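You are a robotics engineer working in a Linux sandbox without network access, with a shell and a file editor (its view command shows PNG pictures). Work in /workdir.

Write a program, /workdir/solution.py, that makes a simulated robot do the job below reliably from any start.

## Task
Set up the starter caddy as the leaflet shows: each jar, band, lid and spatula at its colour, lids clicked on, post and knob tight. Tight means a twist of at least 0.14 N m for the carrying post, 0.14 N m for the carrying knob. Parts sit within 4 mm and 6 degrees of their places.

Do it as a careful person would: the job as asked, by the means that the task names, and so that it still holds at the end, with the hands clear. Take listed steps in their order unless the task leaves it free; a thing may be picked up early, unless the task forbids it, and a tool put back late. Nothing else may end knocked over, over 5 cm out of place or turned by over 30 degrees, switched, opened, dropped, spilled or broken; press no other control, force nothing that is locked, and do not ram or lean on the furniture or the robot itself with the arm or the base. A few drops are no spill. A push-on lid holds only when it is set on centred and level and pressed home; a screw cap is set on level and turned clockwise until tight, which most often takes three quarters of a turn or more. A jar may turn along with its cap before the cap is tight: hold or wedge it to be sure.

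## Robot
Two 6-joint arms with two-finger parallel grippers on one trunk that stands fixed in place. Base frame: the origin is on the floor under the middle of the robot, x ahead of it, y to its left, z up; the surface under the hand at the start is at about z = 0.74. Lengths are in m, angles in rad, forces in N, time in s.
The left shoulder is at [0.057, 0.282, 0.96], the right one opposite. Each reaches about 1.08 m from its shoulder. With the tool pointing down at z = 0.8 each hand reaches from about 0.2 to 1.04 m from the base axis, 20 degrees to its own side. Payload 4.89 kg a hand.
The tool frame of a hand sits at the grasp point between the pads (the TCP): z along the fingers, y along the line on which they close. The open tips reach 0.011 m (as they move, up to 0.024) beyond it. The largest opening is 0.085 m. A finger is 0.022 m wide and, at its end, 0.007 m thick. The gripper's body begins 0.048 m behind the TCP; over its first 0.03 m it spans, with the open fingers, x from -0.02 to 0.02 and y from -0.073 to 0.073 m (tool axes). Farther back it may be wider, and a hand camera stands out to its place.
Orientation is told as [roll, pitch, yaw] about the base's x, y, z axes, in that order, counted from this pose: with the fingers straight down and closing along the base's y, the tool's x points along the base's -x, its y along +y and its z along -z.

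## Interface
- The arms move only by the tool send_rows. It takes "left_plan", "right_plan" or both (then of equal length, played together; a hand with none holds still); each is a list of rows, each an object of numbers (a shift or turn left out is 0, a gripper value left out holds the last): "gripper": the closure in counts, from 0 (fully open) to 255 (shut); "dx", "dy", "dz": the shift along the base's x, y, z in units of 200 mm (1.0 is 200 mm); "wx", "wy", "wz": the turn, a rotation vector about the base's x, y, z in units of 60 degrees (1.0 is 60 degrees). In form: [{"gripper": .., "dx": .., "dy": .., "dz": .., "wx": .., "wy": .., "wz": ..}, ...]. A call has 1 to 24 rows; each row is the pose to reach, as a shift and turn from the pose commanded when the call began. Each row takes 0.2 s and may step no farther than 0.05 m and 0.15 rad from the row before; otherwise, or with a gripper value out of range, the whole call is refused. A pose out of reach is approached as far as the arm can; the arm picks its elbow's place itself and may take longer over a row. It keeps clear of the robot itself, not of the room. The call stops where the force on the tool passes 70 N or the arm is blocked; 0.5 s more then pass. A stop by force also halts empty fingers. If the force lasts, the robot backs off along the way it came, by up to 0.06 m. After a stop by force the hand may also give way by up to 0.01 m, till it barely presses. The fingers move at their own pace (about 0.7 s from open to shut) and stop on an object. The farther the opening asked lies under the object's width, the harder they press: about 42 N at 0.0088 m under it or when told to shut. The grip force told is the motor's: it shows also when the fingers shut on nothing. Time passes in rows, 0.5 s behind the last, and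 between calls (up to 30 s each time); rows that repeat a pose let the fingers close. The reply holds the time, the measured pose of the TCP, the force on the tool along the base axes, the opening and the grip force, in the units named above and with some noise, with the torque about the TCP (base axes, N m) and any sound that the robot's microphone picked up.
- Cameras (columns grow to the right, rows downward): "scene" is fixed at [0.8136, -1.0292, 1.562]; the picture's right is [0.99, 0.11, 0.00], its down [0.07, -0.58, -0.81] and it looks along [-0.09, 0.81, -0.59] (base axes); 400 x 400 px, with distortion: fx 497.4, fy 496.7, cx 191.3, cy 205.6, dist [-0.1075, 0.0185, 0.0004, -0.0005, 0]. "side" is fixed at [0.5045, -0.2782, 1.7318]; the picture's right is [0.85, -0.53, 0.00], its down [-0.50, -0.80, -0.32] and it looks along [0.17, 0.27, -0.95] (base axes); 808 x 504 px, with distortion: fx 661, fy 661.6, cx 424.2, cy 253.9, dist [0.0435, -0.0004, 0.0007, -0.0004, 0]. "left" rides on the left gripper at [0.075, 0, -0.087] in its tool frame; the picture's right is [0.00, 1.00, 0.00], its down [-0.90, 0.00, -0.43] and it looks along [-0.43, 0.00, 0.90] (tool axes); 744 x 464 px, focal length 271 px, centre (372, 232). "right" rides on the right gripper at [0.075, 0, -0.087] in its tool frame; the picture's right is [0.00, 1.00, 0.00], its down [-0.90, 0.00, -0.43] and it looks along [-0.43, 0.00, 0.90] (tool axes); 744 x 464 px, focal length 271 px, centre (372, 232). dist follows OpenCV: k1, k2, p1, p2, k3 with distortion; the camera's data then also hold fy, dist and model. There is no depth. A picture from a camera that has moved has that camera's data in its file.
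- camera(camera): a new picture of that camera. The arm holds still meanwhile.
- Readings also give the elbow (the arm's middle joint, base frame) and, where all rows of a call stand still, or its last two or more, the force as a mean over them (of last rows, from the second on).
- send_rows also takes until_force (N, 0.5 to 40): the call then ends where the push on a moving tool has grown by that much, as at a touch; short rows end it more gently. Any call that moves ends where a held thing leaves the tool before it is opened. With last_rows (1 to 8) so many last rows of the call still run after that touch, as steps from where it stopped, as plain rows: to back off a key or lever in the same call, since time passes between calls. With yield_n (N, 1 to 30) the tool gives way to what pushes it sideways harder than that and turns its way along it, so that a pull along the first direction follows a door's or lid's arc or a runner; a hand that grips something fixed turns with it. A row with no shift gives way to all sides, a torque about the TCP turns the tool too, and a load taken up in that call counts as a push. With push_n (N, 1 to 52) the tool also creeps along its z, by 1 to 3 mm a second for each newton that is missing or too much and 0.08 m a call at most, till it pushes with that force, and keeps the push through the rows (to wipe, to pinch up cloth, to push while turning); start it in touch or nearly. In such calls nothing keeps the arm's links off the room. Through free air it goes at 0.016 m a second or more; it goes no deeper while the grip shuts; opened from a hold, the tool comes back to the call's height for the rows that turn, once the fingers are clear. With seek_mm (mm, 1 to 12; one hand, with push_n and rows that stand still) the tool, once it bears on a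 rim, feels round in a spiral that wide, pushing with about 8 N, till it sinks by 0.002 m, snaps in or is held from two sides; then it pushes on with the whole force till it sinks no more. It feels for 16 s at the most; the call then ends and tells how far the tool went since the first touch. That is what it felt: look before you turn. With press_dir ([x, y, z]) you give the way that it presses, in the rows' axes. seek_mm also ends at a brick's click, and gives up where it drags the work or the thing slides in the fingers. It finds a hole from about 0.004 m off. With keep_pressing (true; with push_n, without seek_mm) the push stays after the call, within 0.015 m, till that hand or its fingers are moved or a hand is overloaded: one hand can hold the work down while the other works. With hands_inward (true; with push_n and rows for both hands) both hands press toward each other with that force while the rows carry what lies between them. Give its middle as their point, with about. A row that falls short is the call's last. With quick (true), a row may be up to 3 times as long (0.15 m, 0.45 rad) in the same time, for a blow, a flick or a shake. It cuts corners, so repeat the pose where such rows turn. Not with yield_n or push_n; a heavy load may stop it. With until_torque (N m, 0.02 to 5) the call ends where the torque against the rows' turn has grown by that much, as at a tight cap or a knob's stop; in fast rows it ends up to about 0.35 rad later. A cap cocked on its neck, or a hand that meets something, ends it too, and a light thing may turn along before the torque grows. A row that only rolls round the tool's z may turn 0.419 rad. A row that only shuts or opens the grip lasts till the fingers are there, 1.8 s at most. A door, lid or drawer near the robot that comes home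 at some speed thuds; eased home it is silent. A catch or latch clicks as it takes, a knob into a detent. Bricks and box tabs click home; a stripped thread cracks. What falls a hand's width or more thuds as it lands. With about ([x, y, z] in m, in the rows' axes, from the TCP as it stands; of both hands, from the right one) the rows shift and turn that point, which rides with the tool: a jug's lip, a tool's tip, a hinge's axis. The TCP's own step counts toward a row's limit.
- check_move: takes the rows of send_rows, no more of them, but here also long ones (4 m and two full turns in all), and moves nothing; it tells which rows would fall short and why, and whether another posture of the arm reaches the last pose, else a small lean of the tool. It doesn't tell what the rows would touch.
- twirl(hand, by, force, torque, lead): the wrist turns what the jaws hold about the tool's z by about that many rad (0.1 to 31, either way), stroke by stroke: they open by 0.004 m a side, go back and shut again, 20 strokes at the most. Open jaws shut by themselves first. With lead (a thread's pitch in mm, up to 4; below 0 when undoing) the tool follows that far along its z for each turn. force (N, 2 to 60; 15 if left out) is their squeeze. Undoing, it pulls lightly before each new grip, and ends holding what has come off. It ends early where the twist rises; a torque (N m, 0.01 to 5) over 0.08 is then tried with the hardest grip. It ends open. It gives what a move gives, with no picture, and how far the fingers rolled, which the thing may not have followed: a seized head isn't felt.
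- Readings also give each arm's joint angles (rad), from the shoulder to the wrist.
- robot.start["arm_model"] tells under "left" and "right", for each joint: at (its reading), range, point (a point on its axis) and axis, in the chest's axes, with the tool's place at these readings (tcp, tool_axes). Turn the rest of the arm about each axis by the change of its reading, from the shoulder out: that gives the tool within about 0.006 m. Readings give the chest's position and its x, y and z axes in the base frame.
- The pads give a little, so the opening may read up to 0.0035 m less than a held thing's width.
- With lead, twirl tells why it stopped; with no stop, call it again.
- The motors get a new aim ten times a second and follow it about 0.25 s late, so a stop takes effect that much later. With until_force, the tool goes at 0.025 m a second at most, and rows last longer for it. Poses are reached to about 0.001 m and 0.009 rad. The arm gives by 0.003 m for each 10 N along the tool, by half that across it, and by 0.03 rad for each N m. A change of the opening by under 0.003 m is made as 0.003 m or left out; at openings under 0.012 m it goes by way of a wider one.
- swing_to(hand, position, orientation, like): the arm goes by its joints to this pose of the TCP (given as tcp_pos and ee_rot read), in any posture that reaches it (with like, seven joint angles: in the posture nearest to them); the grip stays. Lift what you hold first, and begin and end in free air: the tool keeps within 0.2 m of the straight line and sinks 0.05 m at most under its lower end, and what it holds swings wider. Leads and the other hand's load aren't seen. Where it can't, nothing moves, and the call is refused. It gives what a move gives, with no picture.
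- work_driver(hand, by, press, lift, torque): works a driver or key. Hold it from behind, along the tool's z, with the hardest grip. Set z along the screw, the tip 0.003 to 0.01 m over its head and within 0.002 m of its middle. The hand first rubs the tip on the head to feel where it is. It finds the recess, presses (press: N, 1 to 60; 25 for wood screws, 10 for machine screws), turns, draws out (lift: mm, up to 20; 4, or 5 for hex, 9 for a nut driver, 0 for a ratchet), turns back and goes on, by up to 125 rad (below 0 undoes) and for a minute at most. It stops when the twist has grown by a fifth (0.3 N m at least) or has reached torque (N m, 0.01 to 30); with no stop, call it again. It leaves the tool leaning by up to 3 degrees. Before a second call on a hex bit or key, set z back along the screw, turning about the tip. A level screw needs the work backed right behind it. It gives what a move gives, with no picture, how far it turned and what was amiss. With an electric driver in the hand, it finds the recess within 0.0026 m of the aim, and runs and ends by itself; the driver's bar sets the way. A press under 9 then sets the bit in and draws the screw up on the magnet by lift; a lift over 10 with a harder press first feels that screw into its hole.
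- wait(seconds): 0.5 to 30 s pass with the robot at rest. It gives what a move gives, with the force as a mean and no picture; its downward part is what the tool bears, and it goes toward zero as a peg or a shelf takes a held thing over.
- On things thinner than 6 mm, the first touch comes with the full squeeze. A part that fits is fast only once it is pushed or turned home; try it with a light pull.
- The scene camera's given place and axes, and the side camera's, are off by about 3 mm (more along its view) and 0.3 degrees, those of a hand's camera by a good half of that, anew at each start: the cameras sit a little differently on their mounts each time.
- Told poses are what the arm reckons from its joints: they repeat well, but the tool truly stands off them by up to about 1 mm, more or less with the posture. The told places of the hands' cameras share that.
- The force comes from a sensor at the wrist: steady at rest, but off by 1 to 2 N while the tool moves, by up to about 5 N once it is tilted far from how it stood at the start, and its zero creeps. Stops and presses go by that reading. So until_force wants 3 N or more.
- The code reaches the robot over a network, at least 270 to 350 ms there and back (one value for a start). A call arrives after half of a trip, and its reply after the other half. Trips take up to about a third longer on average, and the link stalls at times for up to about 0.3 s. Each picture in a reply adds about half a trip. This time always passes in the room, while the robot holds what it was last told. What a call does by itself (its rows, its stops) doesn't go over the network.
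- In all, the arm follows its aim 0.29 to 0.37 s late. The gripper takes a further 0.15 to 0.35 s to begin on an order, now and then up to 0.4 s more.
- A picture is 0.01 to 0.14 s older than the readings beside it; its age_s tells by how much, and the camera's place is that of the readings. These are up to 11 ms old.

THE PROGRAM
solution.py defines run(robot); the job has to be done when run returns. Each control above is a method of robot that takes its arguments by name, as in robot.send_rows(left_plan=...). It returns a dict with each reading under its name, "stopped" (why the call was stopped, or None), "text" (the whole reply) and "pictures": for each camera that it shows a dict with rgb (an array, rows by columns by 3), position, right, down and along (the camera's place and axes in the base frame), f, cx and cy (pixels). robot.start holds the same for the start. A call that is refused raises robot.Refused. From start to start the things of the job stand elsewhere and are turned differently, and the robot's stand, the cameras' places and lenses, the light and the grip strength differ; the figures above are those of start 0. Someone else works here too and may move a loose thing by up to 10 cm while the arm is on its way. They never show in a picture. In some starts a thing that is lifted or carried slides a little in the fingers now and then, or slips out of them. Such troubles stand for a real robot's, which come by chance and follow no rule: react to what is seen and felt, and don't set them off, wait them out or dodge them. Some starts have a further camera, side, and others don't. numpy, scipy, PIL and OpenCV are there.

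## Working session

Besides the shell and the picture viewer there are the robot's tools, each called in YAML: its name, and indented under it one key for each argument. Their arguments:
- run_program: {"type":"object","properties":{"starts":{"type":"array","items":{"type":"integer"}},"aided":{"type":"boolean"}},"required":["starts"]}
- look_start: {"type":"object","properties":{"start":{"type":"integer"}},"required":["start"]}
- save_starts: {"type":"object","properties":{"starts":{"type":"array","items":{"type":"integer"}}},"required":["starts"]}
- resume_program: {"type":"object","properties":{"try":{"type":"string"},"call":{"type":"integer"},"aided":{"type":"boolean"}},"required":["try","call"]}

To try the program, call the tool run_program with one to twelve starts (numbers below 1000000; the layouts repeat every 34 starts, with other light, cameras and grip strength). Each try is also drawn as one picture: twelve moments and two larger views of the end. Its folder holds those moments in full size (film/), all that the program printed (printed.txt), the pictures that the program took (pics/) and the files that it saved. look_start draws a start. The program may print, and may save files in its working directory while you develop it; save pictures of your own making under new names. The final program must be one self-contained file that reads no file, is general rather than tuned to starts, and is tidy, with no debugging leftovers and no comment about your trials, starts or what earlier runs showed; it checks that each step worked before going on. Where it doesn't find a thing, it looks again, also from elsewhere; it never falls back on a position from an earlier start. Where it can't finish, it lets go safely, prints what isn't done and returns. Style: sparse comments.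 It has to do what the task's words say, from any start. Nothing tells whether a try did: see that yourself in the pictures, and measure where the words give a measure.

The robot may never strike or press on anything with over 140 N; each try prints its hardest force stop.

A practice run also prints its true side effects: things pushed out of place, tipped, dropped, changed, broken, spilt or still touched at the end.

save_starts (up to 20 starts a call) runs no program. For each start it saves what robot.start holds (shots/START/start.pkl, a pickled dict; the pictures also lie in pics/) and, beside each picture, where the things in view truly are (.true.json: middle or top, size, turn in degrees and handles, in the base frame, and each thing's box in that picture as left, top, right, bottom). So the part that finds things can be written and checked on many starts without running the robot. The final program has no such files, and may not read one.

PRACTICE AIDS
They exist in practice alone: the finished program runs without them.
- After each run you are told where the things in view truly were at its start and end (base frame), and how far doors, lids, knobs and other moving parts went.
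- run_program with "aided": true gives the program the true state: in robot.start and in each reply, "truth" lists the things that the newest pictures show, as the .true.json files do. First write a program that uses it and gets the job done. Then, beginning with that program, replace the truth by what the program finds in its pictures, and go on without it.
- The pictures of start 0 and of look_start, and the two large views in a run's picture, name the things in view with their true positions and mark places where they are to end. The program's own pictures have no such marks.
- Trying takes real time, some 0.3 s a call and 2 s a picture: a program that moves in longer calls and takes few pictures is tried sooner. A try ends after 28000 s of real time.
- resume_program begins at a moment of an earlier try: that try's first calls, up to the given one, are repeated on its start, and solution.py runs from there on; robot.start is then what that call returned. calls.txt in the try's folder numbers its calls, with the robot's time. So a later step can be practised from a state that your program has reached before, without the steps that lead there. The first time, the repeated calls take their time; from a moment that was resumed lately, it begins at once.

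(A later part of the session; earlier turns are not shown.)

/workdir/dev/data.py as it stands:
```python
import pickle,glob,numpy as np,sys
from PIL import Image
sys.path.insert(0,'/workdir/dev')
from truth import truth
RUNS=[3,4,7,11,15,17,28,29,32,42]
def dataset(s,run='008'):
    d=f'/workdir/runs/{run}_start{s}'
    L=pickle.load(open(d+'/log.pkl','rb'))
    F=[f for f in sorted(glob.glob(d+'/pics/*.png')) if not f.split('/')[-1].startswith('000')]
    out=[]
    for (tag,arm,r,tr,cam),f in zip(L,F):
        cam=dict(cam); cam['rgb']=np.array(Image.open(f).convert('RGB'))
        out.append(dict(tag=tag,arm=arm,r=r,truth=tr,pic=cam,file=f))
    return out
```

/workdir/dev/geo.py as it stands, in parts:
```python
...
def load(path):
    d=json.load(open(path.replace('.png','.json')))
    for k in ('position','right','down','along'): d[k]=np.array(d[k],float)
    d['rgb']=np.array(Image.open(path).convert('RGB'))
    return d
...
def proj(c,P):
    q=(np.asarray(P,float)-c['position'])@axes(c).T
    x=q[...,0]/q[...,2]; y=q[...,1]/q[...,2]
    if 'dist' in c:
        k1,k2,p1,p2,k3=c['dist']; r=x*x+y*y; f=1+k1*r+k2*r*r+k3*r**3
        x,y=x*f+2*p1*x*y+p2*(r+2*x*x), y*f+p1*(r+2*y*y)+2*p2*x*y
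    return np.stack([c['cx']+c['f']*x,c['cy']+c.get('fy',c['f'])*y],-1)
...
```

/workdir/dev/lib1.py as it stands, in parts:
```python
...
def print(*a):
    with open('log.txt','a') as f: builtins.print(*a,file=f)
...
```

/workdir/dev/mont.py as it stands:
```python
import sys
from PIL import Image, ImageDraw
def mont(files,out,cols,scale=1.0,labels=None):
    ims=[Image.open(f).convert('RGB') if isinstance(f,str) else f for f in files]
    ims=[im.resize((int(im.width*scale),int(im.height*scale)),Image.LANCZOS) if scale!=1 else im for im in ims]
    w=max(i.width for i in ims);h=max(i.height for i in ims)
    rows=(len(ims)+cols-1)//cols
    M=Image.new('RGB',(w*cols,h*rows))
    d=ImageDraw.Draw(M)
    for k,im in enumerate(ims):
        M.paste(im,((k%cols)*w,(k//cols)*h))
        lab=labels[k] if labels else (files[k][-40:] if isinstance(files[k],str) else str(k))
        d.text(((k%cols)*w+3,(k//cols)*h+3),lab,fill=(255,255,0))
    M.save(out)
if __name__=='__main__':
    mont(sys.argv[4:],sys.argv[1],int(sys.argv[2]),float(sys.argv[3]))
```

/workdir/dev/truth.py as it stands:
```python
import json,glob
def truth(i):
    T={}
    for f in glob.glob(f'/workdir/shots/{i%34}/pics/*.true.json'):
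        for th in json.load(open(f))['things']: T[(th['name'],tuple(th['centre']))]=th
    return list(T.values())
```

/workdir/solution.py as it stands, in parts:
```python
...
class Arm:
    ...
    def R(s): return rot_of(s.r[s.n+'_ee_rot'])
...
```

```bash
cd /workdir; cat > dev/colstat.py <<'E'
import sys;sys.path.insert(0,'dev')
from data import *
from geo import proj,onz
import cv2
from collections import defaultdict
S=defaultdict(list)
def white(c):
    h,w=c['rgb'].shape[:2]
    u,v=np.meshgrid(np.arange(4,w,6),np.arange(4,h,6))
    px=c['rgb'][v,u].reshape(-1,3).astype(float)+4
    lum=px.mean(1); sat=(px.max(1)-px.min(1))/px.max(1)
    ok=(sat<0.3)&(px.max(1)<252)
    ok&=lum>np.percentile(lum[ok],60)
    return np.median(px[ok],0)
for s in RUNS:
    for d in dataset(s):
        c=d['pic']; W=white(c)
        im=cv2.GaussianBlur(c['rgb'].astype(np.float32),(0,0),0.7)+4
        S['white_'+d['arm']+str(s)].append(W)
        def add(name,P):
            uv=proj(c,np.array(P)); 
            if ((np.array(P)-c['position'])@c['along']).min()<0.05: return
            for u,v in uv:
                if 2<u<742 and 2<v<265: S[name].append(im[int(v),int(u)]/W)
        bands=0;T=truth(s)
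        b=[t for t in T if 'base' in t['name']][0]; a=np.radians(b['yaw']); Rb=np.array([[np.cos(a),-np.sin(a),0],[np.sin(a),np.cos(a),0],[0,0,1]])
        o=np.array([*b['centre'][:2],0.766])
        if d['tag']=='calib':
            for n,sx,sy in (('red',-1,1),('yellow',1,1),('green',-1,-1),('blue',1,-1)):
                add('label_'+n,[o+Rb@[sx*x,sy*0.0785,0] for x in (0.029,0.107)])
            add('wood',[o+Rb@[x,y,0] for x,y in ((0.05,0),(-0.05,0),(0.1,0),(-0.1,0),(0,0.03),(0,-0.03))])
        for t in T:
            p=np.array(t['centre']); u=c['position']-p; u[2]=0; 
            if np.linalg.norm(u)<0.1: continue
            u/=np.linalg.norm(u)
            for k,n in (('rye','red'),('wheat','yellow'),('spelt','green'),('barley','blue')):
                if k in t['name']:
                    add('sleeve_'+n,[[*(p+u*0.026)[:2],z] for z in (0.748,0.754)])
                    add('dough_'+n,[[*p[:2],0.79]])
            if t['name']=='jar lid': add('lid',[[*p[:2],0.756]])
            if t['name']=='jar spatula' and abs(t['centre'][2]-0.812)<0.002:
                a=np.radians(t['yaw']); e=np.array([np.cos(a),np.sin(a),0])
                add('rack',[[*(p+e*k)[:2],0.772] for k in (-0.017,0.017)])
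for k in sorted(S):
    A=np.array(S[k])
    if k.startswith('white'): print(k,np.round(np.median(A,0)),np.round(np.std(np.log(A[:,0]/A[:,2])),3),end=' | '); continue
    L=np.log(A); x=(L[:,0]-L[:,1])/np.sqrt(2); y=(L[:,0]+L[:,1]-2*L[:,2])/np.sqrt(6)
    q=lambda v:np.round(np.percentile(v,[10,25,50,75,90]),2).tolist()
    print(k,len(A),'hue',q((np.degrees(np.arctan2(y,x))+60)%360-60),'sat',q(np.hypot(x,y)),'max',q(A.max(1)))
E
python dev/colstat.py
```

```text
dough_blue 61 hue [72.12, 73.83, 77.32, 83.23, 90.93] sat [0.07, 0.09, 0.12, 0.13, 0.14] max [0.77, 0.84, 0.95, 1.03, 1.08]
dough_green 53 hue [70.46, 71.04, 72.55, 73.55, 75.69] sat [0.13, 0.17, 0.22, 0.23, 0.26] max [0.76, 0.84, 0.93, 0.99, 1.06]
dough_red 64 hue [62.6, 63.5, 65.08, 68.61, 72.54] sat [0.07, 0.11, 0.18, 0.22, 0.23] max [0.63, 0.68, 0.73, 0.77, 0.82]
dough_yellow 55 hue [71.05, 71.42, 72.58, 73.8, 75.56] sat [0.12, 0.14, 0.18, 0.3, 0.31] max [0.71, 0.75, 0.84, 0.91, 0.99]
label_blue 139 hue [241.91, 242.76, 244.36, 245.79, 247.45] sat [0.5, 0.57, 0.64, 0.71, 0.75] max [0.81, 0.83, 0.87, 0.91, 0.96]
label_green 141 hue [165.45, 167.3, 168.39, 169.29, 170.65] sat [0.39, 0.43, 0.49, 0.52, 0.53] max [0.6, 0.65, 0.69, 0.73, 0.77]
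label_red 135 hue [32.28, 33.34, 34.43, 35.34, 36.47] sat [0.71, 0.78, 0.83, 0.86, 0.87] max [0.74, 0.78, 0.83, 0.89, 0.92]
label_yellow 135 hue [79.86, 80.68, 81.35, 81.86, 82.22] sat [0.77, 0.89, 1.01, 1.08, 1.12] max [0.98, 1.01, 1.04, 1.1, 1.18]
lid 41 hue [34.16, 34.46, 35.06, 35.7, 36.03] sat [0.83, 0.83, 0.85, 0.86, 0.88] max [0.68, 0.72, 0.77, 0.81, 0.85]
rack 381 hue [32.28, 38.91, 49.09, 54.61, 65.48] sat [0.11, 0.14, 0.27, 0.34, 0.48] max [0.4, 0.43, 0.49, 0.55, 0.64]
sleeve_blue 152 hue [242.54, 243.09, 244.56, 246.83, 250.71] sat [0.29, 0.52, 0.65, 0.72, 0.74] max [0.41, 0.47, 0.56, 0.66, 0.72]
sleeve_green 147 hue [154.48, 160.21, 164.28, 168.09, 169.95] sat [0.22, 0.31, 0.41, 0.46, 0.49] max [0.31, 0.35, 0.43, 0.52, 0.58]
sleeve_red 145 hue [32.12, 33.16, 34.3, 36.07, 38.18] sat [0.38, 0.55, 0.68, 0.74, 0.77] max [0.39, 0.46, 0.53, 0.66, 0.79]
sleeve_yellow 147 hue [77.08, 79.26, 80.55, 81.16, 81.72] sat [0.67, 0.88, 1.03, 1.08, 1.1] max [0.58, 0.63, 0.73, 0.84, 0.91]
white_left11 [221. 211. 192.] 0.011 | white_left15 [196. 191. 188.] 0.005 | white_left17 [207. 202. 200.] 0.004 | white_left28 [188. 176. 168.] 0.004 | white_left29 [169. 163. 163.] 0.005 | white_left3 [173. 180. 175.] 0.012 | white_left32 [205. 204. 195.] 0.004 | white_left4 [158. 157. 155.] 0.005 | white_left42 [159. 156. 147.] 0.008 | white_left7 [192. 189. 189.] 0.007 | white_right11 [190. 178. 164.] 0.007 | white_right15 [192. 185. 177.] 0.006 | white_right17 [180. 175. 170.] 0.005 | white_right28 [195. 181. 168.] 0.008 | white_right29 [167. 165. 158.] 0.009 | white_right3 [170. 158. 145.] 0.007 | white_right32 [162. 159. 153.] 0.009 | white_right4 [185. 176. 169.] 0.007 | white_right42 [188. 180. 169.] 0.008 | white_right7 [210. 196. 189.] 0.007 | wood 464 hue [64.6, 65.28, 66.1, 66.88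, 67.38] sat [0.39, 0.42, 0.45, 0.47, 0.5] max [0.76, 0.81, 0.85, 0.9, 0.93]
```

```bash
cd /workdir; cat > src/10_base.py <<'E'
"""Sets up the starter caddy: post, knob, jars, bands, lids, spatulas, pen and thermometer."""
import itertools
import math

import cv2
import numpy as np
from scipy.spatial.transform import Rotation

MM = 0.001
DEG = math.pi / 180
X, Y, Z = np.eye(3)
DOWN = np.diag([-1.0, 1.0, -1.0])
TABLE = 0.74
COLOURS = ("blue", "green", "yellow", "red")


class Trouble(Exception):
    """A step did not go as planned."""


# ---------------------------------------------------------------- geometry

def vec(*values):
    return np.array(values, float)


def length(v):
    return np.sqrt(np.einsum("...i,...i->...", v, v))


def unit(v):
    return v / (length(v)[..., None] + 1e-12)


def dot(a, b):
    return np.einsum("...i,...i->...", a, b)


def turn(vector):
    return Rotation.from_rotvec(vector).as_matrix()


def turn_between(a, b):
    return Rotation.from_matrix(b @ np.swapaxes(a, -1, -2)).as_rotvec()


def spin(angle):
    return turn(np.multiply.outer(angle, Z))


def pointing(yaw, lean=0.0):
    """Tool axes: fingers down, leaning by `lean` toward the heading `yaw`."""
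    return spin(yaw) @ turn(np.multiply.outer(-lean, Y)) @ DOWN


def align(a, b):
    """The shortest rotation that takes direction a to direction b."""
    axis = np.cross(a, b)
    return turn(unit(axis) * math.atan2(length(axis), dot(a, b)))


def heading(v):
    return np.arctan2(v[..., 1], v[..., 0])


def wrap(angle):
    return (angle + math.pi) % (2 * math.pi) - math.pi


def ramp(value, low, high):
    return np.clip((value - low) / (high - low), 0, 1)


class Pose:
    """A place and axes, or a stack of them."""

    def __init__(self, p, R=np.eye(3)):
        self.p, self.R = np.array(p, float), np.array(R, float)

    def __matmul__(self, other):
        return Pose(self.p + np.einsum("...ij,...j->...i", self.R, other.p), self.R @ other.R)

    def __getitem__(self, index):
        shape = np.broadcast_shapes(self.p.shape[:-1], self.R.shape[:-2])
        return Pose(np.broadcast_to(self.p, shape + (3,))[index], np.broadcast_to(self.R, shape + (3, 3))[index])

    def inverse(self):
        back = np.swapaxes(self.R, -1, -2)
        return Pose(-np.einsum("...ij,...j->...i", back, self.p), back)

    def apply(self, points):
        points = np.asarray(points, float)
        if points.ndim == 1:
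            return self.p + self.R @ points
        return self.p[..., None, :] + points @ np.swapaxes(self.R, -1, -2)

    def shifted(self, by):
        return Pose(self.p + by, self.R)

    def nudged(self, six):
        return self @ Pose(six[:3], turn(six[3:]))

    @staticmethod
    def stack(poses):
        return Pose([q.p for q in poses], [q.R for q in poses])


def adjust(residuals, spread, start, scale, rounds=3):
    """Robust least squares for parameters that are expected within `spread` of zero."""
    x = np.array(start, float)
    free = np.flatnonzero(spread)
    prior = 1 / spread[free] ** 2
    for _ in range(rounds):
        r = residuals(x)
        J = np.stack([(residuals(x + 1e-5 * np.eye(len(x))[k]) - r) / 1e-5 for k in free], 1)
        weight = 1 / (1 + (r / scale) ** 2) ** 2 / max(scale, 0.7) ** 2
        x[free] -= np.linalg.solve(J.T * weight @ J + np.diag(prior), J.T * weight @ r + prior * x[free])
    return x


# ---------------------------------------------------------------- the robot's body

def tip_reach(opening):
    return math.sqrt(0.05715 ** 2 - (opening / 2 - 0.0049) ** 2) - 0.032


def finger_spheres(opening):
    """Rows of x, y, z, radius in the tool frame; the pads come first."""
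    half, tip = opening / 2, tip_reach(opening)
    rows = [(x, half + 0.0035, tip - back, 0.0042) for x in (-0.0075, 0, 0.0075) for back in (0.004, 0.012, 0.022, 0.033)]
    links = [((half + 0.008, tip - 0.024, 0.006), (half + 0.021, tip - 0.046, 0.011), 0.005),
             ((half + 0.021, tip - 0.046, 0.011), (0.060, -0.088, 0.012), 0.002),
             ((half + 0.007, tip - 0.047, 0.007), (0.013, -0.085, 0.008), 0.012)]
    for first, last, wide in links:
        rows += [(x, *row) for row in np.linspace(first, last, 4) for x in (-wide, wide)]
    rows = np.array(rows)
    return np.stack([rows, rows * (1, -1, 1, 1)], 1).reshape(-1, 4)


PADS = 24
PALM = np.array([(0, y, -0.068, 0.020) for y in (-0.02, 0, 0.02)]
                + [(0.024 * math.cos(a), 0.024 * math.sin(a), -0.093, 0.015) for a in np.arange(8) * math.pi / 4])
WRIST = np.array([(0, 0, -0.12, 0.04), (0, 0, -0.15, 0.04), (0, 0, -0.18, 0.043), (0, 0, -0.21, 0.05),
                  (0.082, 0, -0.098, 0.02), (0.058, 0, -0.11, 0.018)]
                 + [(-0.044, y, z, 0.017) for y in (-0.01, 0.01) for z in (-0.092, -0.114)])


def hand_spheres(opening):
    return np.vstack([finger_spheres(opening), PALM, WRIST])


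class Links:
    """Closed-form kinematics of one arm, with the elbow up."""
    UPPER, FORE, OFFSET, WRIST, HAND = 0.425, 0.392, 0.134, 0.1, 0.242
    RADII = vec(0.062, 0.06, 0.062, 0.06, 0.06, 0.05, 0.05, 0.05, 0.055)

    def __init__(self, start, name):
        self.side = 1 if name == "left" else -1
        self.shoulder = np.array(start["chest position"]) + start["arm_model"][name]["point"][0]

    def solve(self, tool):
        """Spare reach, wrist roll, wrist bend and the centres of spheres along the arm."""
        along = tool.R[..., 2]
        centre = tool.p - self.HAND * along
        offset = centre - self.shoulder
        pan = heading(offset) + self.side * np.arcsin(np.minimum(1, self.OFFSET / length(offset[..., :2])))
        across = spin(pan)[..., 1]
        along = np.broadcast_to(along, across.shape)
        axis = unit(np.cross(along, across))
        roll = np.arctan2(dot(np.cross(axis, -tool.R[..., 0]), along), dot(axis, -tool.R[..., 0]))
        knuckle = centre - self.WRIST * axis
        wrist = knuckle + self.side * self.OFFSET * across
        line = wrist - self.shoulder
        span = length(line)
        foot = np.minimum((span ** 2 + self.UPPER ** 2 - self.FORE ** 2) / (2 * span), self.UPPER)
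        elbow = (self.shoulder + unit(line) * foot[..., None]
                 + np.cross(unit(line), across) * np.sqrt(self.UPPER ** 2 - foot ** 2)[..., None])
        spheres = [centre, centre - 0.04 * axis, knuckle, (knuckle + wrist) / 2, wrist]
        spheres += [wrist + (elbow - wrist) * share for share in (0.15, 0.3, 0.45, 0.65)]
        bend = np.maximum(np.abs(np.arcsin(dot(along, across))), -np.arcsin(axis[..., 2]))
        return self.UPPER + self.FORE - span, roll, bend, np.stack(spheres, -2)
E
cat > src/20_view.py <<'E'


# ---------------------------------------------------------------- pictures

class View:
    """One picture of a hand camera, with soft masks for the colours of the kit."""

    def __init__(self, picture, arm):
        self.arm, self.tool, self.opening = arm, arm.tool, arm.opening
        u, _, v = np.linalg.svd(np.array([picture[k] for k in ("right", "down", "along")], float).T)
        self.told = Pose(picture["position"], u @ v)
        self.f, self.centre = picture["f"], vec(picture["cx"], picture["cy"]) - 0.5
        self.rgb = picture["rgb"]
        self.size = np.array(self.rgb.shape[1::-1])
        self.free = self._free_of_fingers()
        self.image = (cv2.GaussianBlur(self.rgb.astype(np.float32), (0, 0), 0.6) + 4)
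        self.image /= self._white()
        self.masks = self._masks()

    @property
    def pose(self):
        return self.told.nudged(self.arm.mount)

    def _free_of_fingers(self):
        free = np.ones(self.rgb.shape[:2], np.uint8)
        fingers = finger_spheres(self.opening)
        rim = np.array([(0, *d) for d in ((1, 0), (0, 1), (-1, 0), (0, -1))] + [(1, 0, 0), (-1, 0, 0)])
        groups = [fingers[side::2][a:b] for side in (0, 1) for a, b in ((0, 12), (12, 20), (20, 28), (28, 36))]
        for group in groups + [PALM]:
            corners = group[:, None, :3] + rim * group[:, None, 3:] * 1.25
            local = self.pose.inverse().apply(self.tool.apply(corners.reshape(-1, 3)))
            pixels = self.centre + self.f * local[:, :2] / np.maximum(local[:, 2:], 0.005)
            cv2.fillConvexPoly(free, cv2.convexHull(np.round(pixels).astype(np.int32)), 0)
        return cv2.erode(free, np.ones((5, 5), np.uint8), borderValue=0)

    def _white(self):
        pixels = self.image[::5, ::5][self.free[::5, ::5] > 0]
        plain = pixels[(np.ptp(pixels, axis=1) < 0.3 * pixels.max(1)) & (pixels.max(1) < 255)]
        if len(plain) > 500:
            light = plain.sum(1)
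            self.arm.whites.append(np.median(plain[light >= np.percentile(light, 60)], 0))
        return np.median(self.arm.whites or [(190, 190, 190)], 0).astype(np.float32)

    def _masks(self):
        r, g, b = np.log(self.image).transpose(2, 0, 1)
        x, y = (r - g) / 2 ** 0.5, (r + g - 2 * b) / 6 ** 0.5
        hue, vivid, light = np.degrees(np.arctan2(y, x)) % 360, np.hypot(x, y), self.image.max(2)

        def near(middle, inner, outer):
            return ramp(np.abs(hue - middle), outer, inner)

        masks = {"red": near(32, 10, 16) * ramp(vivid, 0.42, 0.58),
                 "yellow": near(83, 8, 12) * ramp(vivid, 0.48, 0.68),
                 "green": near(165, 22, 35) * ramp(vivid, 0.17, 0.3),
                 "blue": near(245, 14, 24) * ramp(vivid, 0.25, 0.42),
                 "wood": near(65, 6, 11) * ramp(vivid, 0.2, 0.32) * ramp(vivid, 0.85, 0.68) * ramp(light, 0.3, 0.5),
                 "brown": near(44, 22, 34) * ramp(vivid, 0.05, 0.11) * ramp(vivid, 0.8, 0.65) * ramp(light, 0.8, 0.62),
                 "dough": near(72, 14, 24) * ramp(vivid, 0.03, 0.08) * ramp(vivid, 0.5, 0.38) * ramp(light, 0.4, 0.55),
                 "plain": ramp(vivid, 0.24, 0.14) * ramp(light, 0.35, 0.55),
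                 "dark": ramp(light, 0.55, 0.38)}
        return {name: (mask * 255).astype(np.uint8) for name, mask in masks.items()}

    def project(self, points, pose=None):
        pose = pose or self.pose
        local = (points - pose.p) @ pose.R
        return self.centre + self.f * local[..., :2] / np.maximum(local[..., 2:], 1e-4)

    def rays(self, pixels):
        flat = (pixels - self.centre) / self.f
        return unit(np.concatenate([flat, np.ones_like(flat[..., :1])], -1)) @ self.pose.R.T

    def on_level(self, pixels, height):
        rays, eye = self.rays(pixels), self.pose.p
        return eye + rays * ((height - eye[2]) / np.minimum(rays[..., 2:], -1e-3))

    def cells(self, pixels):
        index = np.clip(pixels + 0.5, 0, self.size - 1).astype(np.int32)
        return index[..., 1], index[..., 0]

    def mask_at(self, name, pixels):
        return self.masks[name][self.cells(pixels)] / np.float32(255)

    def open_at(self, pixels):
        return self.free[self.cells(pixels)] > 0

    def sample(self, pixels):
        pixels = pixels.astype(np.float32)
        return cv2.remap(self.image, pixels[..., 0], pixels[..., 1], cv2.INTER_CUBIC, borderMode=cv2.BORDER_REPLICATE)
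E
cat > build.py <<'E'
import glob,sys
parts=sorted(glob.glob('/workdir/src/[1-8]*.py'))
text=''.join(open(p).read() for p in parts)
open('/workdir/dev/sol.py','w').write(text)
if len(sys.argv)>1:
    extra=''.join(open(f'/workdir/src/{n}').read() for n in sys.argv[1:] if n!='final')
    open('/workdir/solution.py','w').write(text+extra)
E
cat >> dev/data.py <<'E'
class FakeArm:
    def __init__(s,name): s.name=name; s.mount=np.zeros(6); s.whites=[]
def views(s,run='008'):
    import sol
    arms={n:FakeArm(n) for n in ('left','right')}; V=[]
    for d in dataset(s,run):
        a=arms[d['arm']]; r=d['r']
        a.tool=sol.Pose(r[a.name+'_tcp_pos'],sol.Rotation.from_euler('xyz',r[a.name+'_ee_rot']).as_matrix()@sol.DOWN); a.opening=r[a.name+'_gripper_width']
        v=sol.View(d['pic'],a); v.tag=d['tag']; v.truth=d['truth']; v.r=r; V.append(v)
    return V,arms
E
python build.py; cat > /tmp/t.py <<'E'
import sys,time;sys.path.insert(0,'dev')
from data import *
from sol import *
from mont import mont
V,arms=views(0,'007')
print([(i,v.tag,round(v.opening,3)) for i,v in enumerate(V)])
S=pickle.load(open('shots/0/start.pkl','rb'))
for v in V[::6]:
    L=Links(S,v.arm.name); sp,roll,bend,sph=L.solve(v.tool)
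    print(v.arm.name,round(sp,3),round(roll,3),v.r[v.arm.name+'_joint angles'][-1],round(bend,2),v.r[v.arm.name+'_elbow'],np.round(sph[4]+(sph[8]-sph[4])/0.65,3))
def show(v):
    o=np.zeros(v.rgb.shape,np.float32)
    for n,c in dict(red=(255,0,0),yellow=(255,255,0),green=(0,255,0),blue=(0,80,255),wood=(200,140,60),brown=(120,0,120),dough=(0,150,150)).items():
        o=np.maximum(o,v.masks[n][...,None]/255*np.array(c))
    o[v.free==0]=v.rgb[v.free==0]*2.0+40
    return Image.fromarray(np.clip(o,0,255).astype(np.uint8))
held=[v for v in V if v.opening<0.07]
mont([show(V[0]),Image.fromarray(V[0].rgb),show(held[0]),Image.fromarray(held[0].rgb),show(held[-1]),Image.fromarray(held[-1].rgb)],'/tmp/a.png',2)
E
python /tmp/t.py
```

```text
[(0, 'survey', 0.085), (1, 'survey', 0.085), (2, 'survey', 0.085), (3, 'calib', 0.085), (4, 'calib', 0.085), (5, 'calib', 0.085), (6, 'calib', 0.085), (7, 'top', 0.085), (8, 'pre', 0.085), (9, 'near', 0.07), (10, 'held0', 0.048), (11, 'held1', 0.048), (12, 'pre', 0.085), (13, 'near', 0.07), (14, 'held0', 0.048), (15, 'held1', 0.048), (16, 'pre', 0.085), (17, 'near', 0.07), (18, 'held0', 0.048), (19, 'held1', 0.048), (20, 'pre', 0.085), (21, 'near', 0.07), (22, 'held0', 0.048), (23, 'held1', 0.048), (24, 'survey', 0.085), (25, 'survey', 0.085), (26, 'survey', 0.085), (27, 'calib', 0.085), (28, 'calib', 0.085), (29, 'calib', 0.085), (30, 'calib', 0.085), (31, 'top', 0.085), (32, 'pre', 0.085), (33, 'near', 0.07), (34, 'held0', 0.058), (35, 'held1', 0.058), (36, 'pre', 0.085), (37, 'near', 0.07), (38, 'held0', 0.058), (39, 'held1', 0.058), (40, 'pre', 0.085), (41, 'near', 0.07), (42, 'held0', 0.058), (43, 'held1', 0.058)]
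left 0.311 -0.086 0.086 0.0 [0.002, 0.418, 1.381] [0.002 0.425 1.381]
left 0.154 -1.917 1.918 0.0 [0.305, 0.2991, 1.2861] [0.308 0.305 1.286]
left 0.284 -0.015 0.016 0.01 [0.1869, 0.3988, 1.3652] [0.188 0.406 1.365]
left 0.372 -1.11 1.11 -0.0 [0.2081, 0.3309, 1.3479] [0.211 0.337 1.348]
right 0.264 0.359 0.36 0.01 [0.0671, -0.4102, 1.3852] [ 0.07  -0.416  1.385]
right 0.168 -2.276 -2.276 0.0 [0.2979, -0.31, 1.295] [ 0.301 -0.317  1.295]
right 0.22 0.186 0.187 0.0 [0.247, -0.3989, 1.341] [ 0.247 -0.406  1.341]
right 0.094 0.342 0.342 0.0 [0.4159, -0.3298, 1.1741] [ 0.418 -0.337  1.174]
```

View /tmp/a.png

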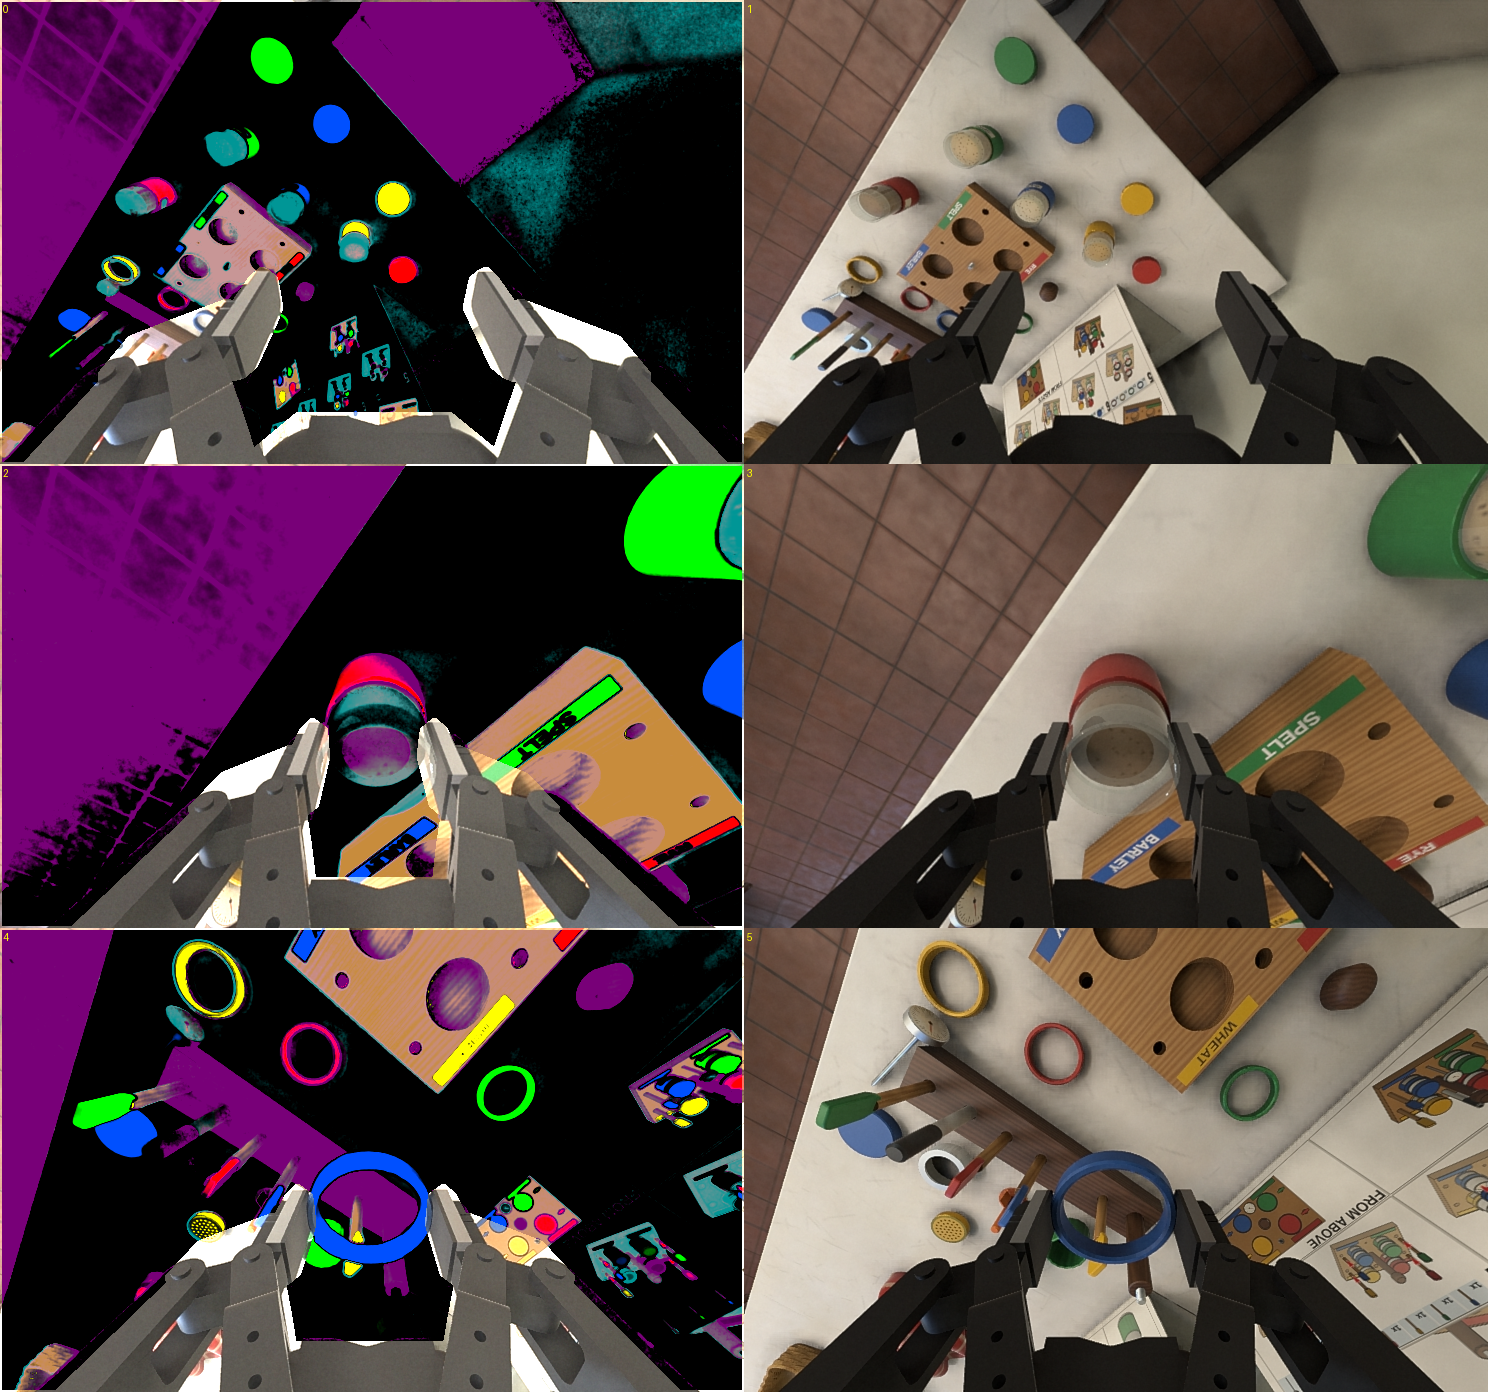

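```bash
cd /workdir; python - <<'E'
import sys;sys.path.insert(0,'dev')
from mont import mont
import glob
F=sorted(glob.glob('runs/004_start2/pics/0*_right.png'))[1:]
mont(F,'/tmp/a.png',4,0.5)
E
```

```text
(no output)
```

View /tmp/a.png

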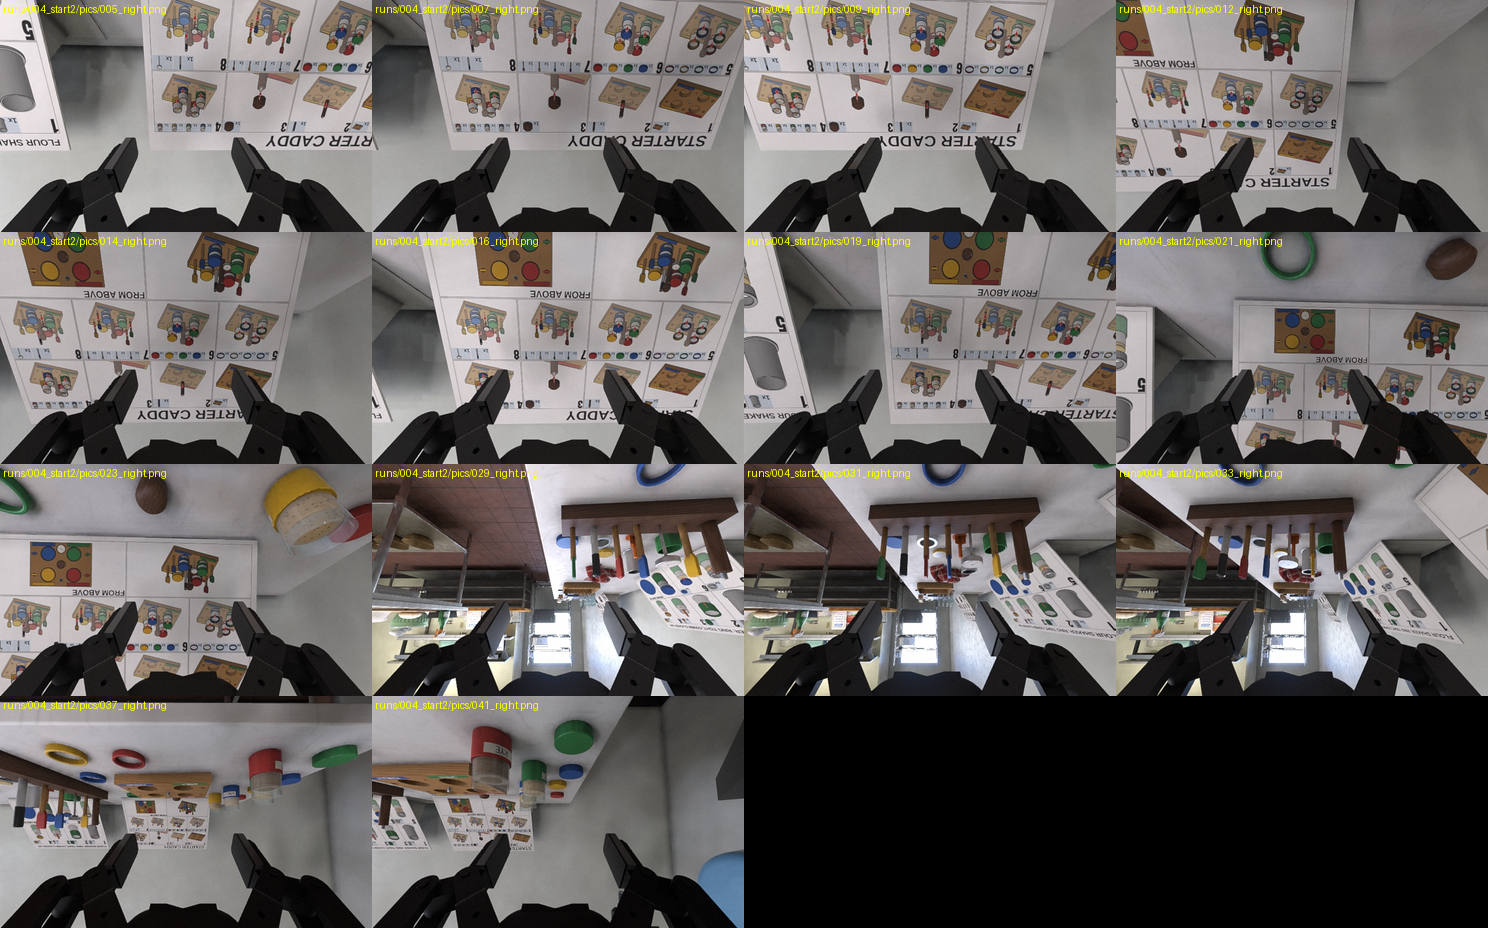

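```bash
cd /workdir; python - <<'E'
import sys;sys.path.insert(0,'dev')
from mont import mont
from PIL import Image
P='runs/004_start2/pics/'
def c(n,box,s): 
    im=Image.open(P+n+'_right.png').crop(box); return im.resize((im.width*s,im.height*s),Image.BICUBIC)
mont([c('021',(600,0,744,110),5),c('023',(230,0,374,110),5),c('029',(380,60,744,240),2),c('033',(130,50,494,240),2)],'/tmp/a.png',2)
E
```

```text
(no output)
```

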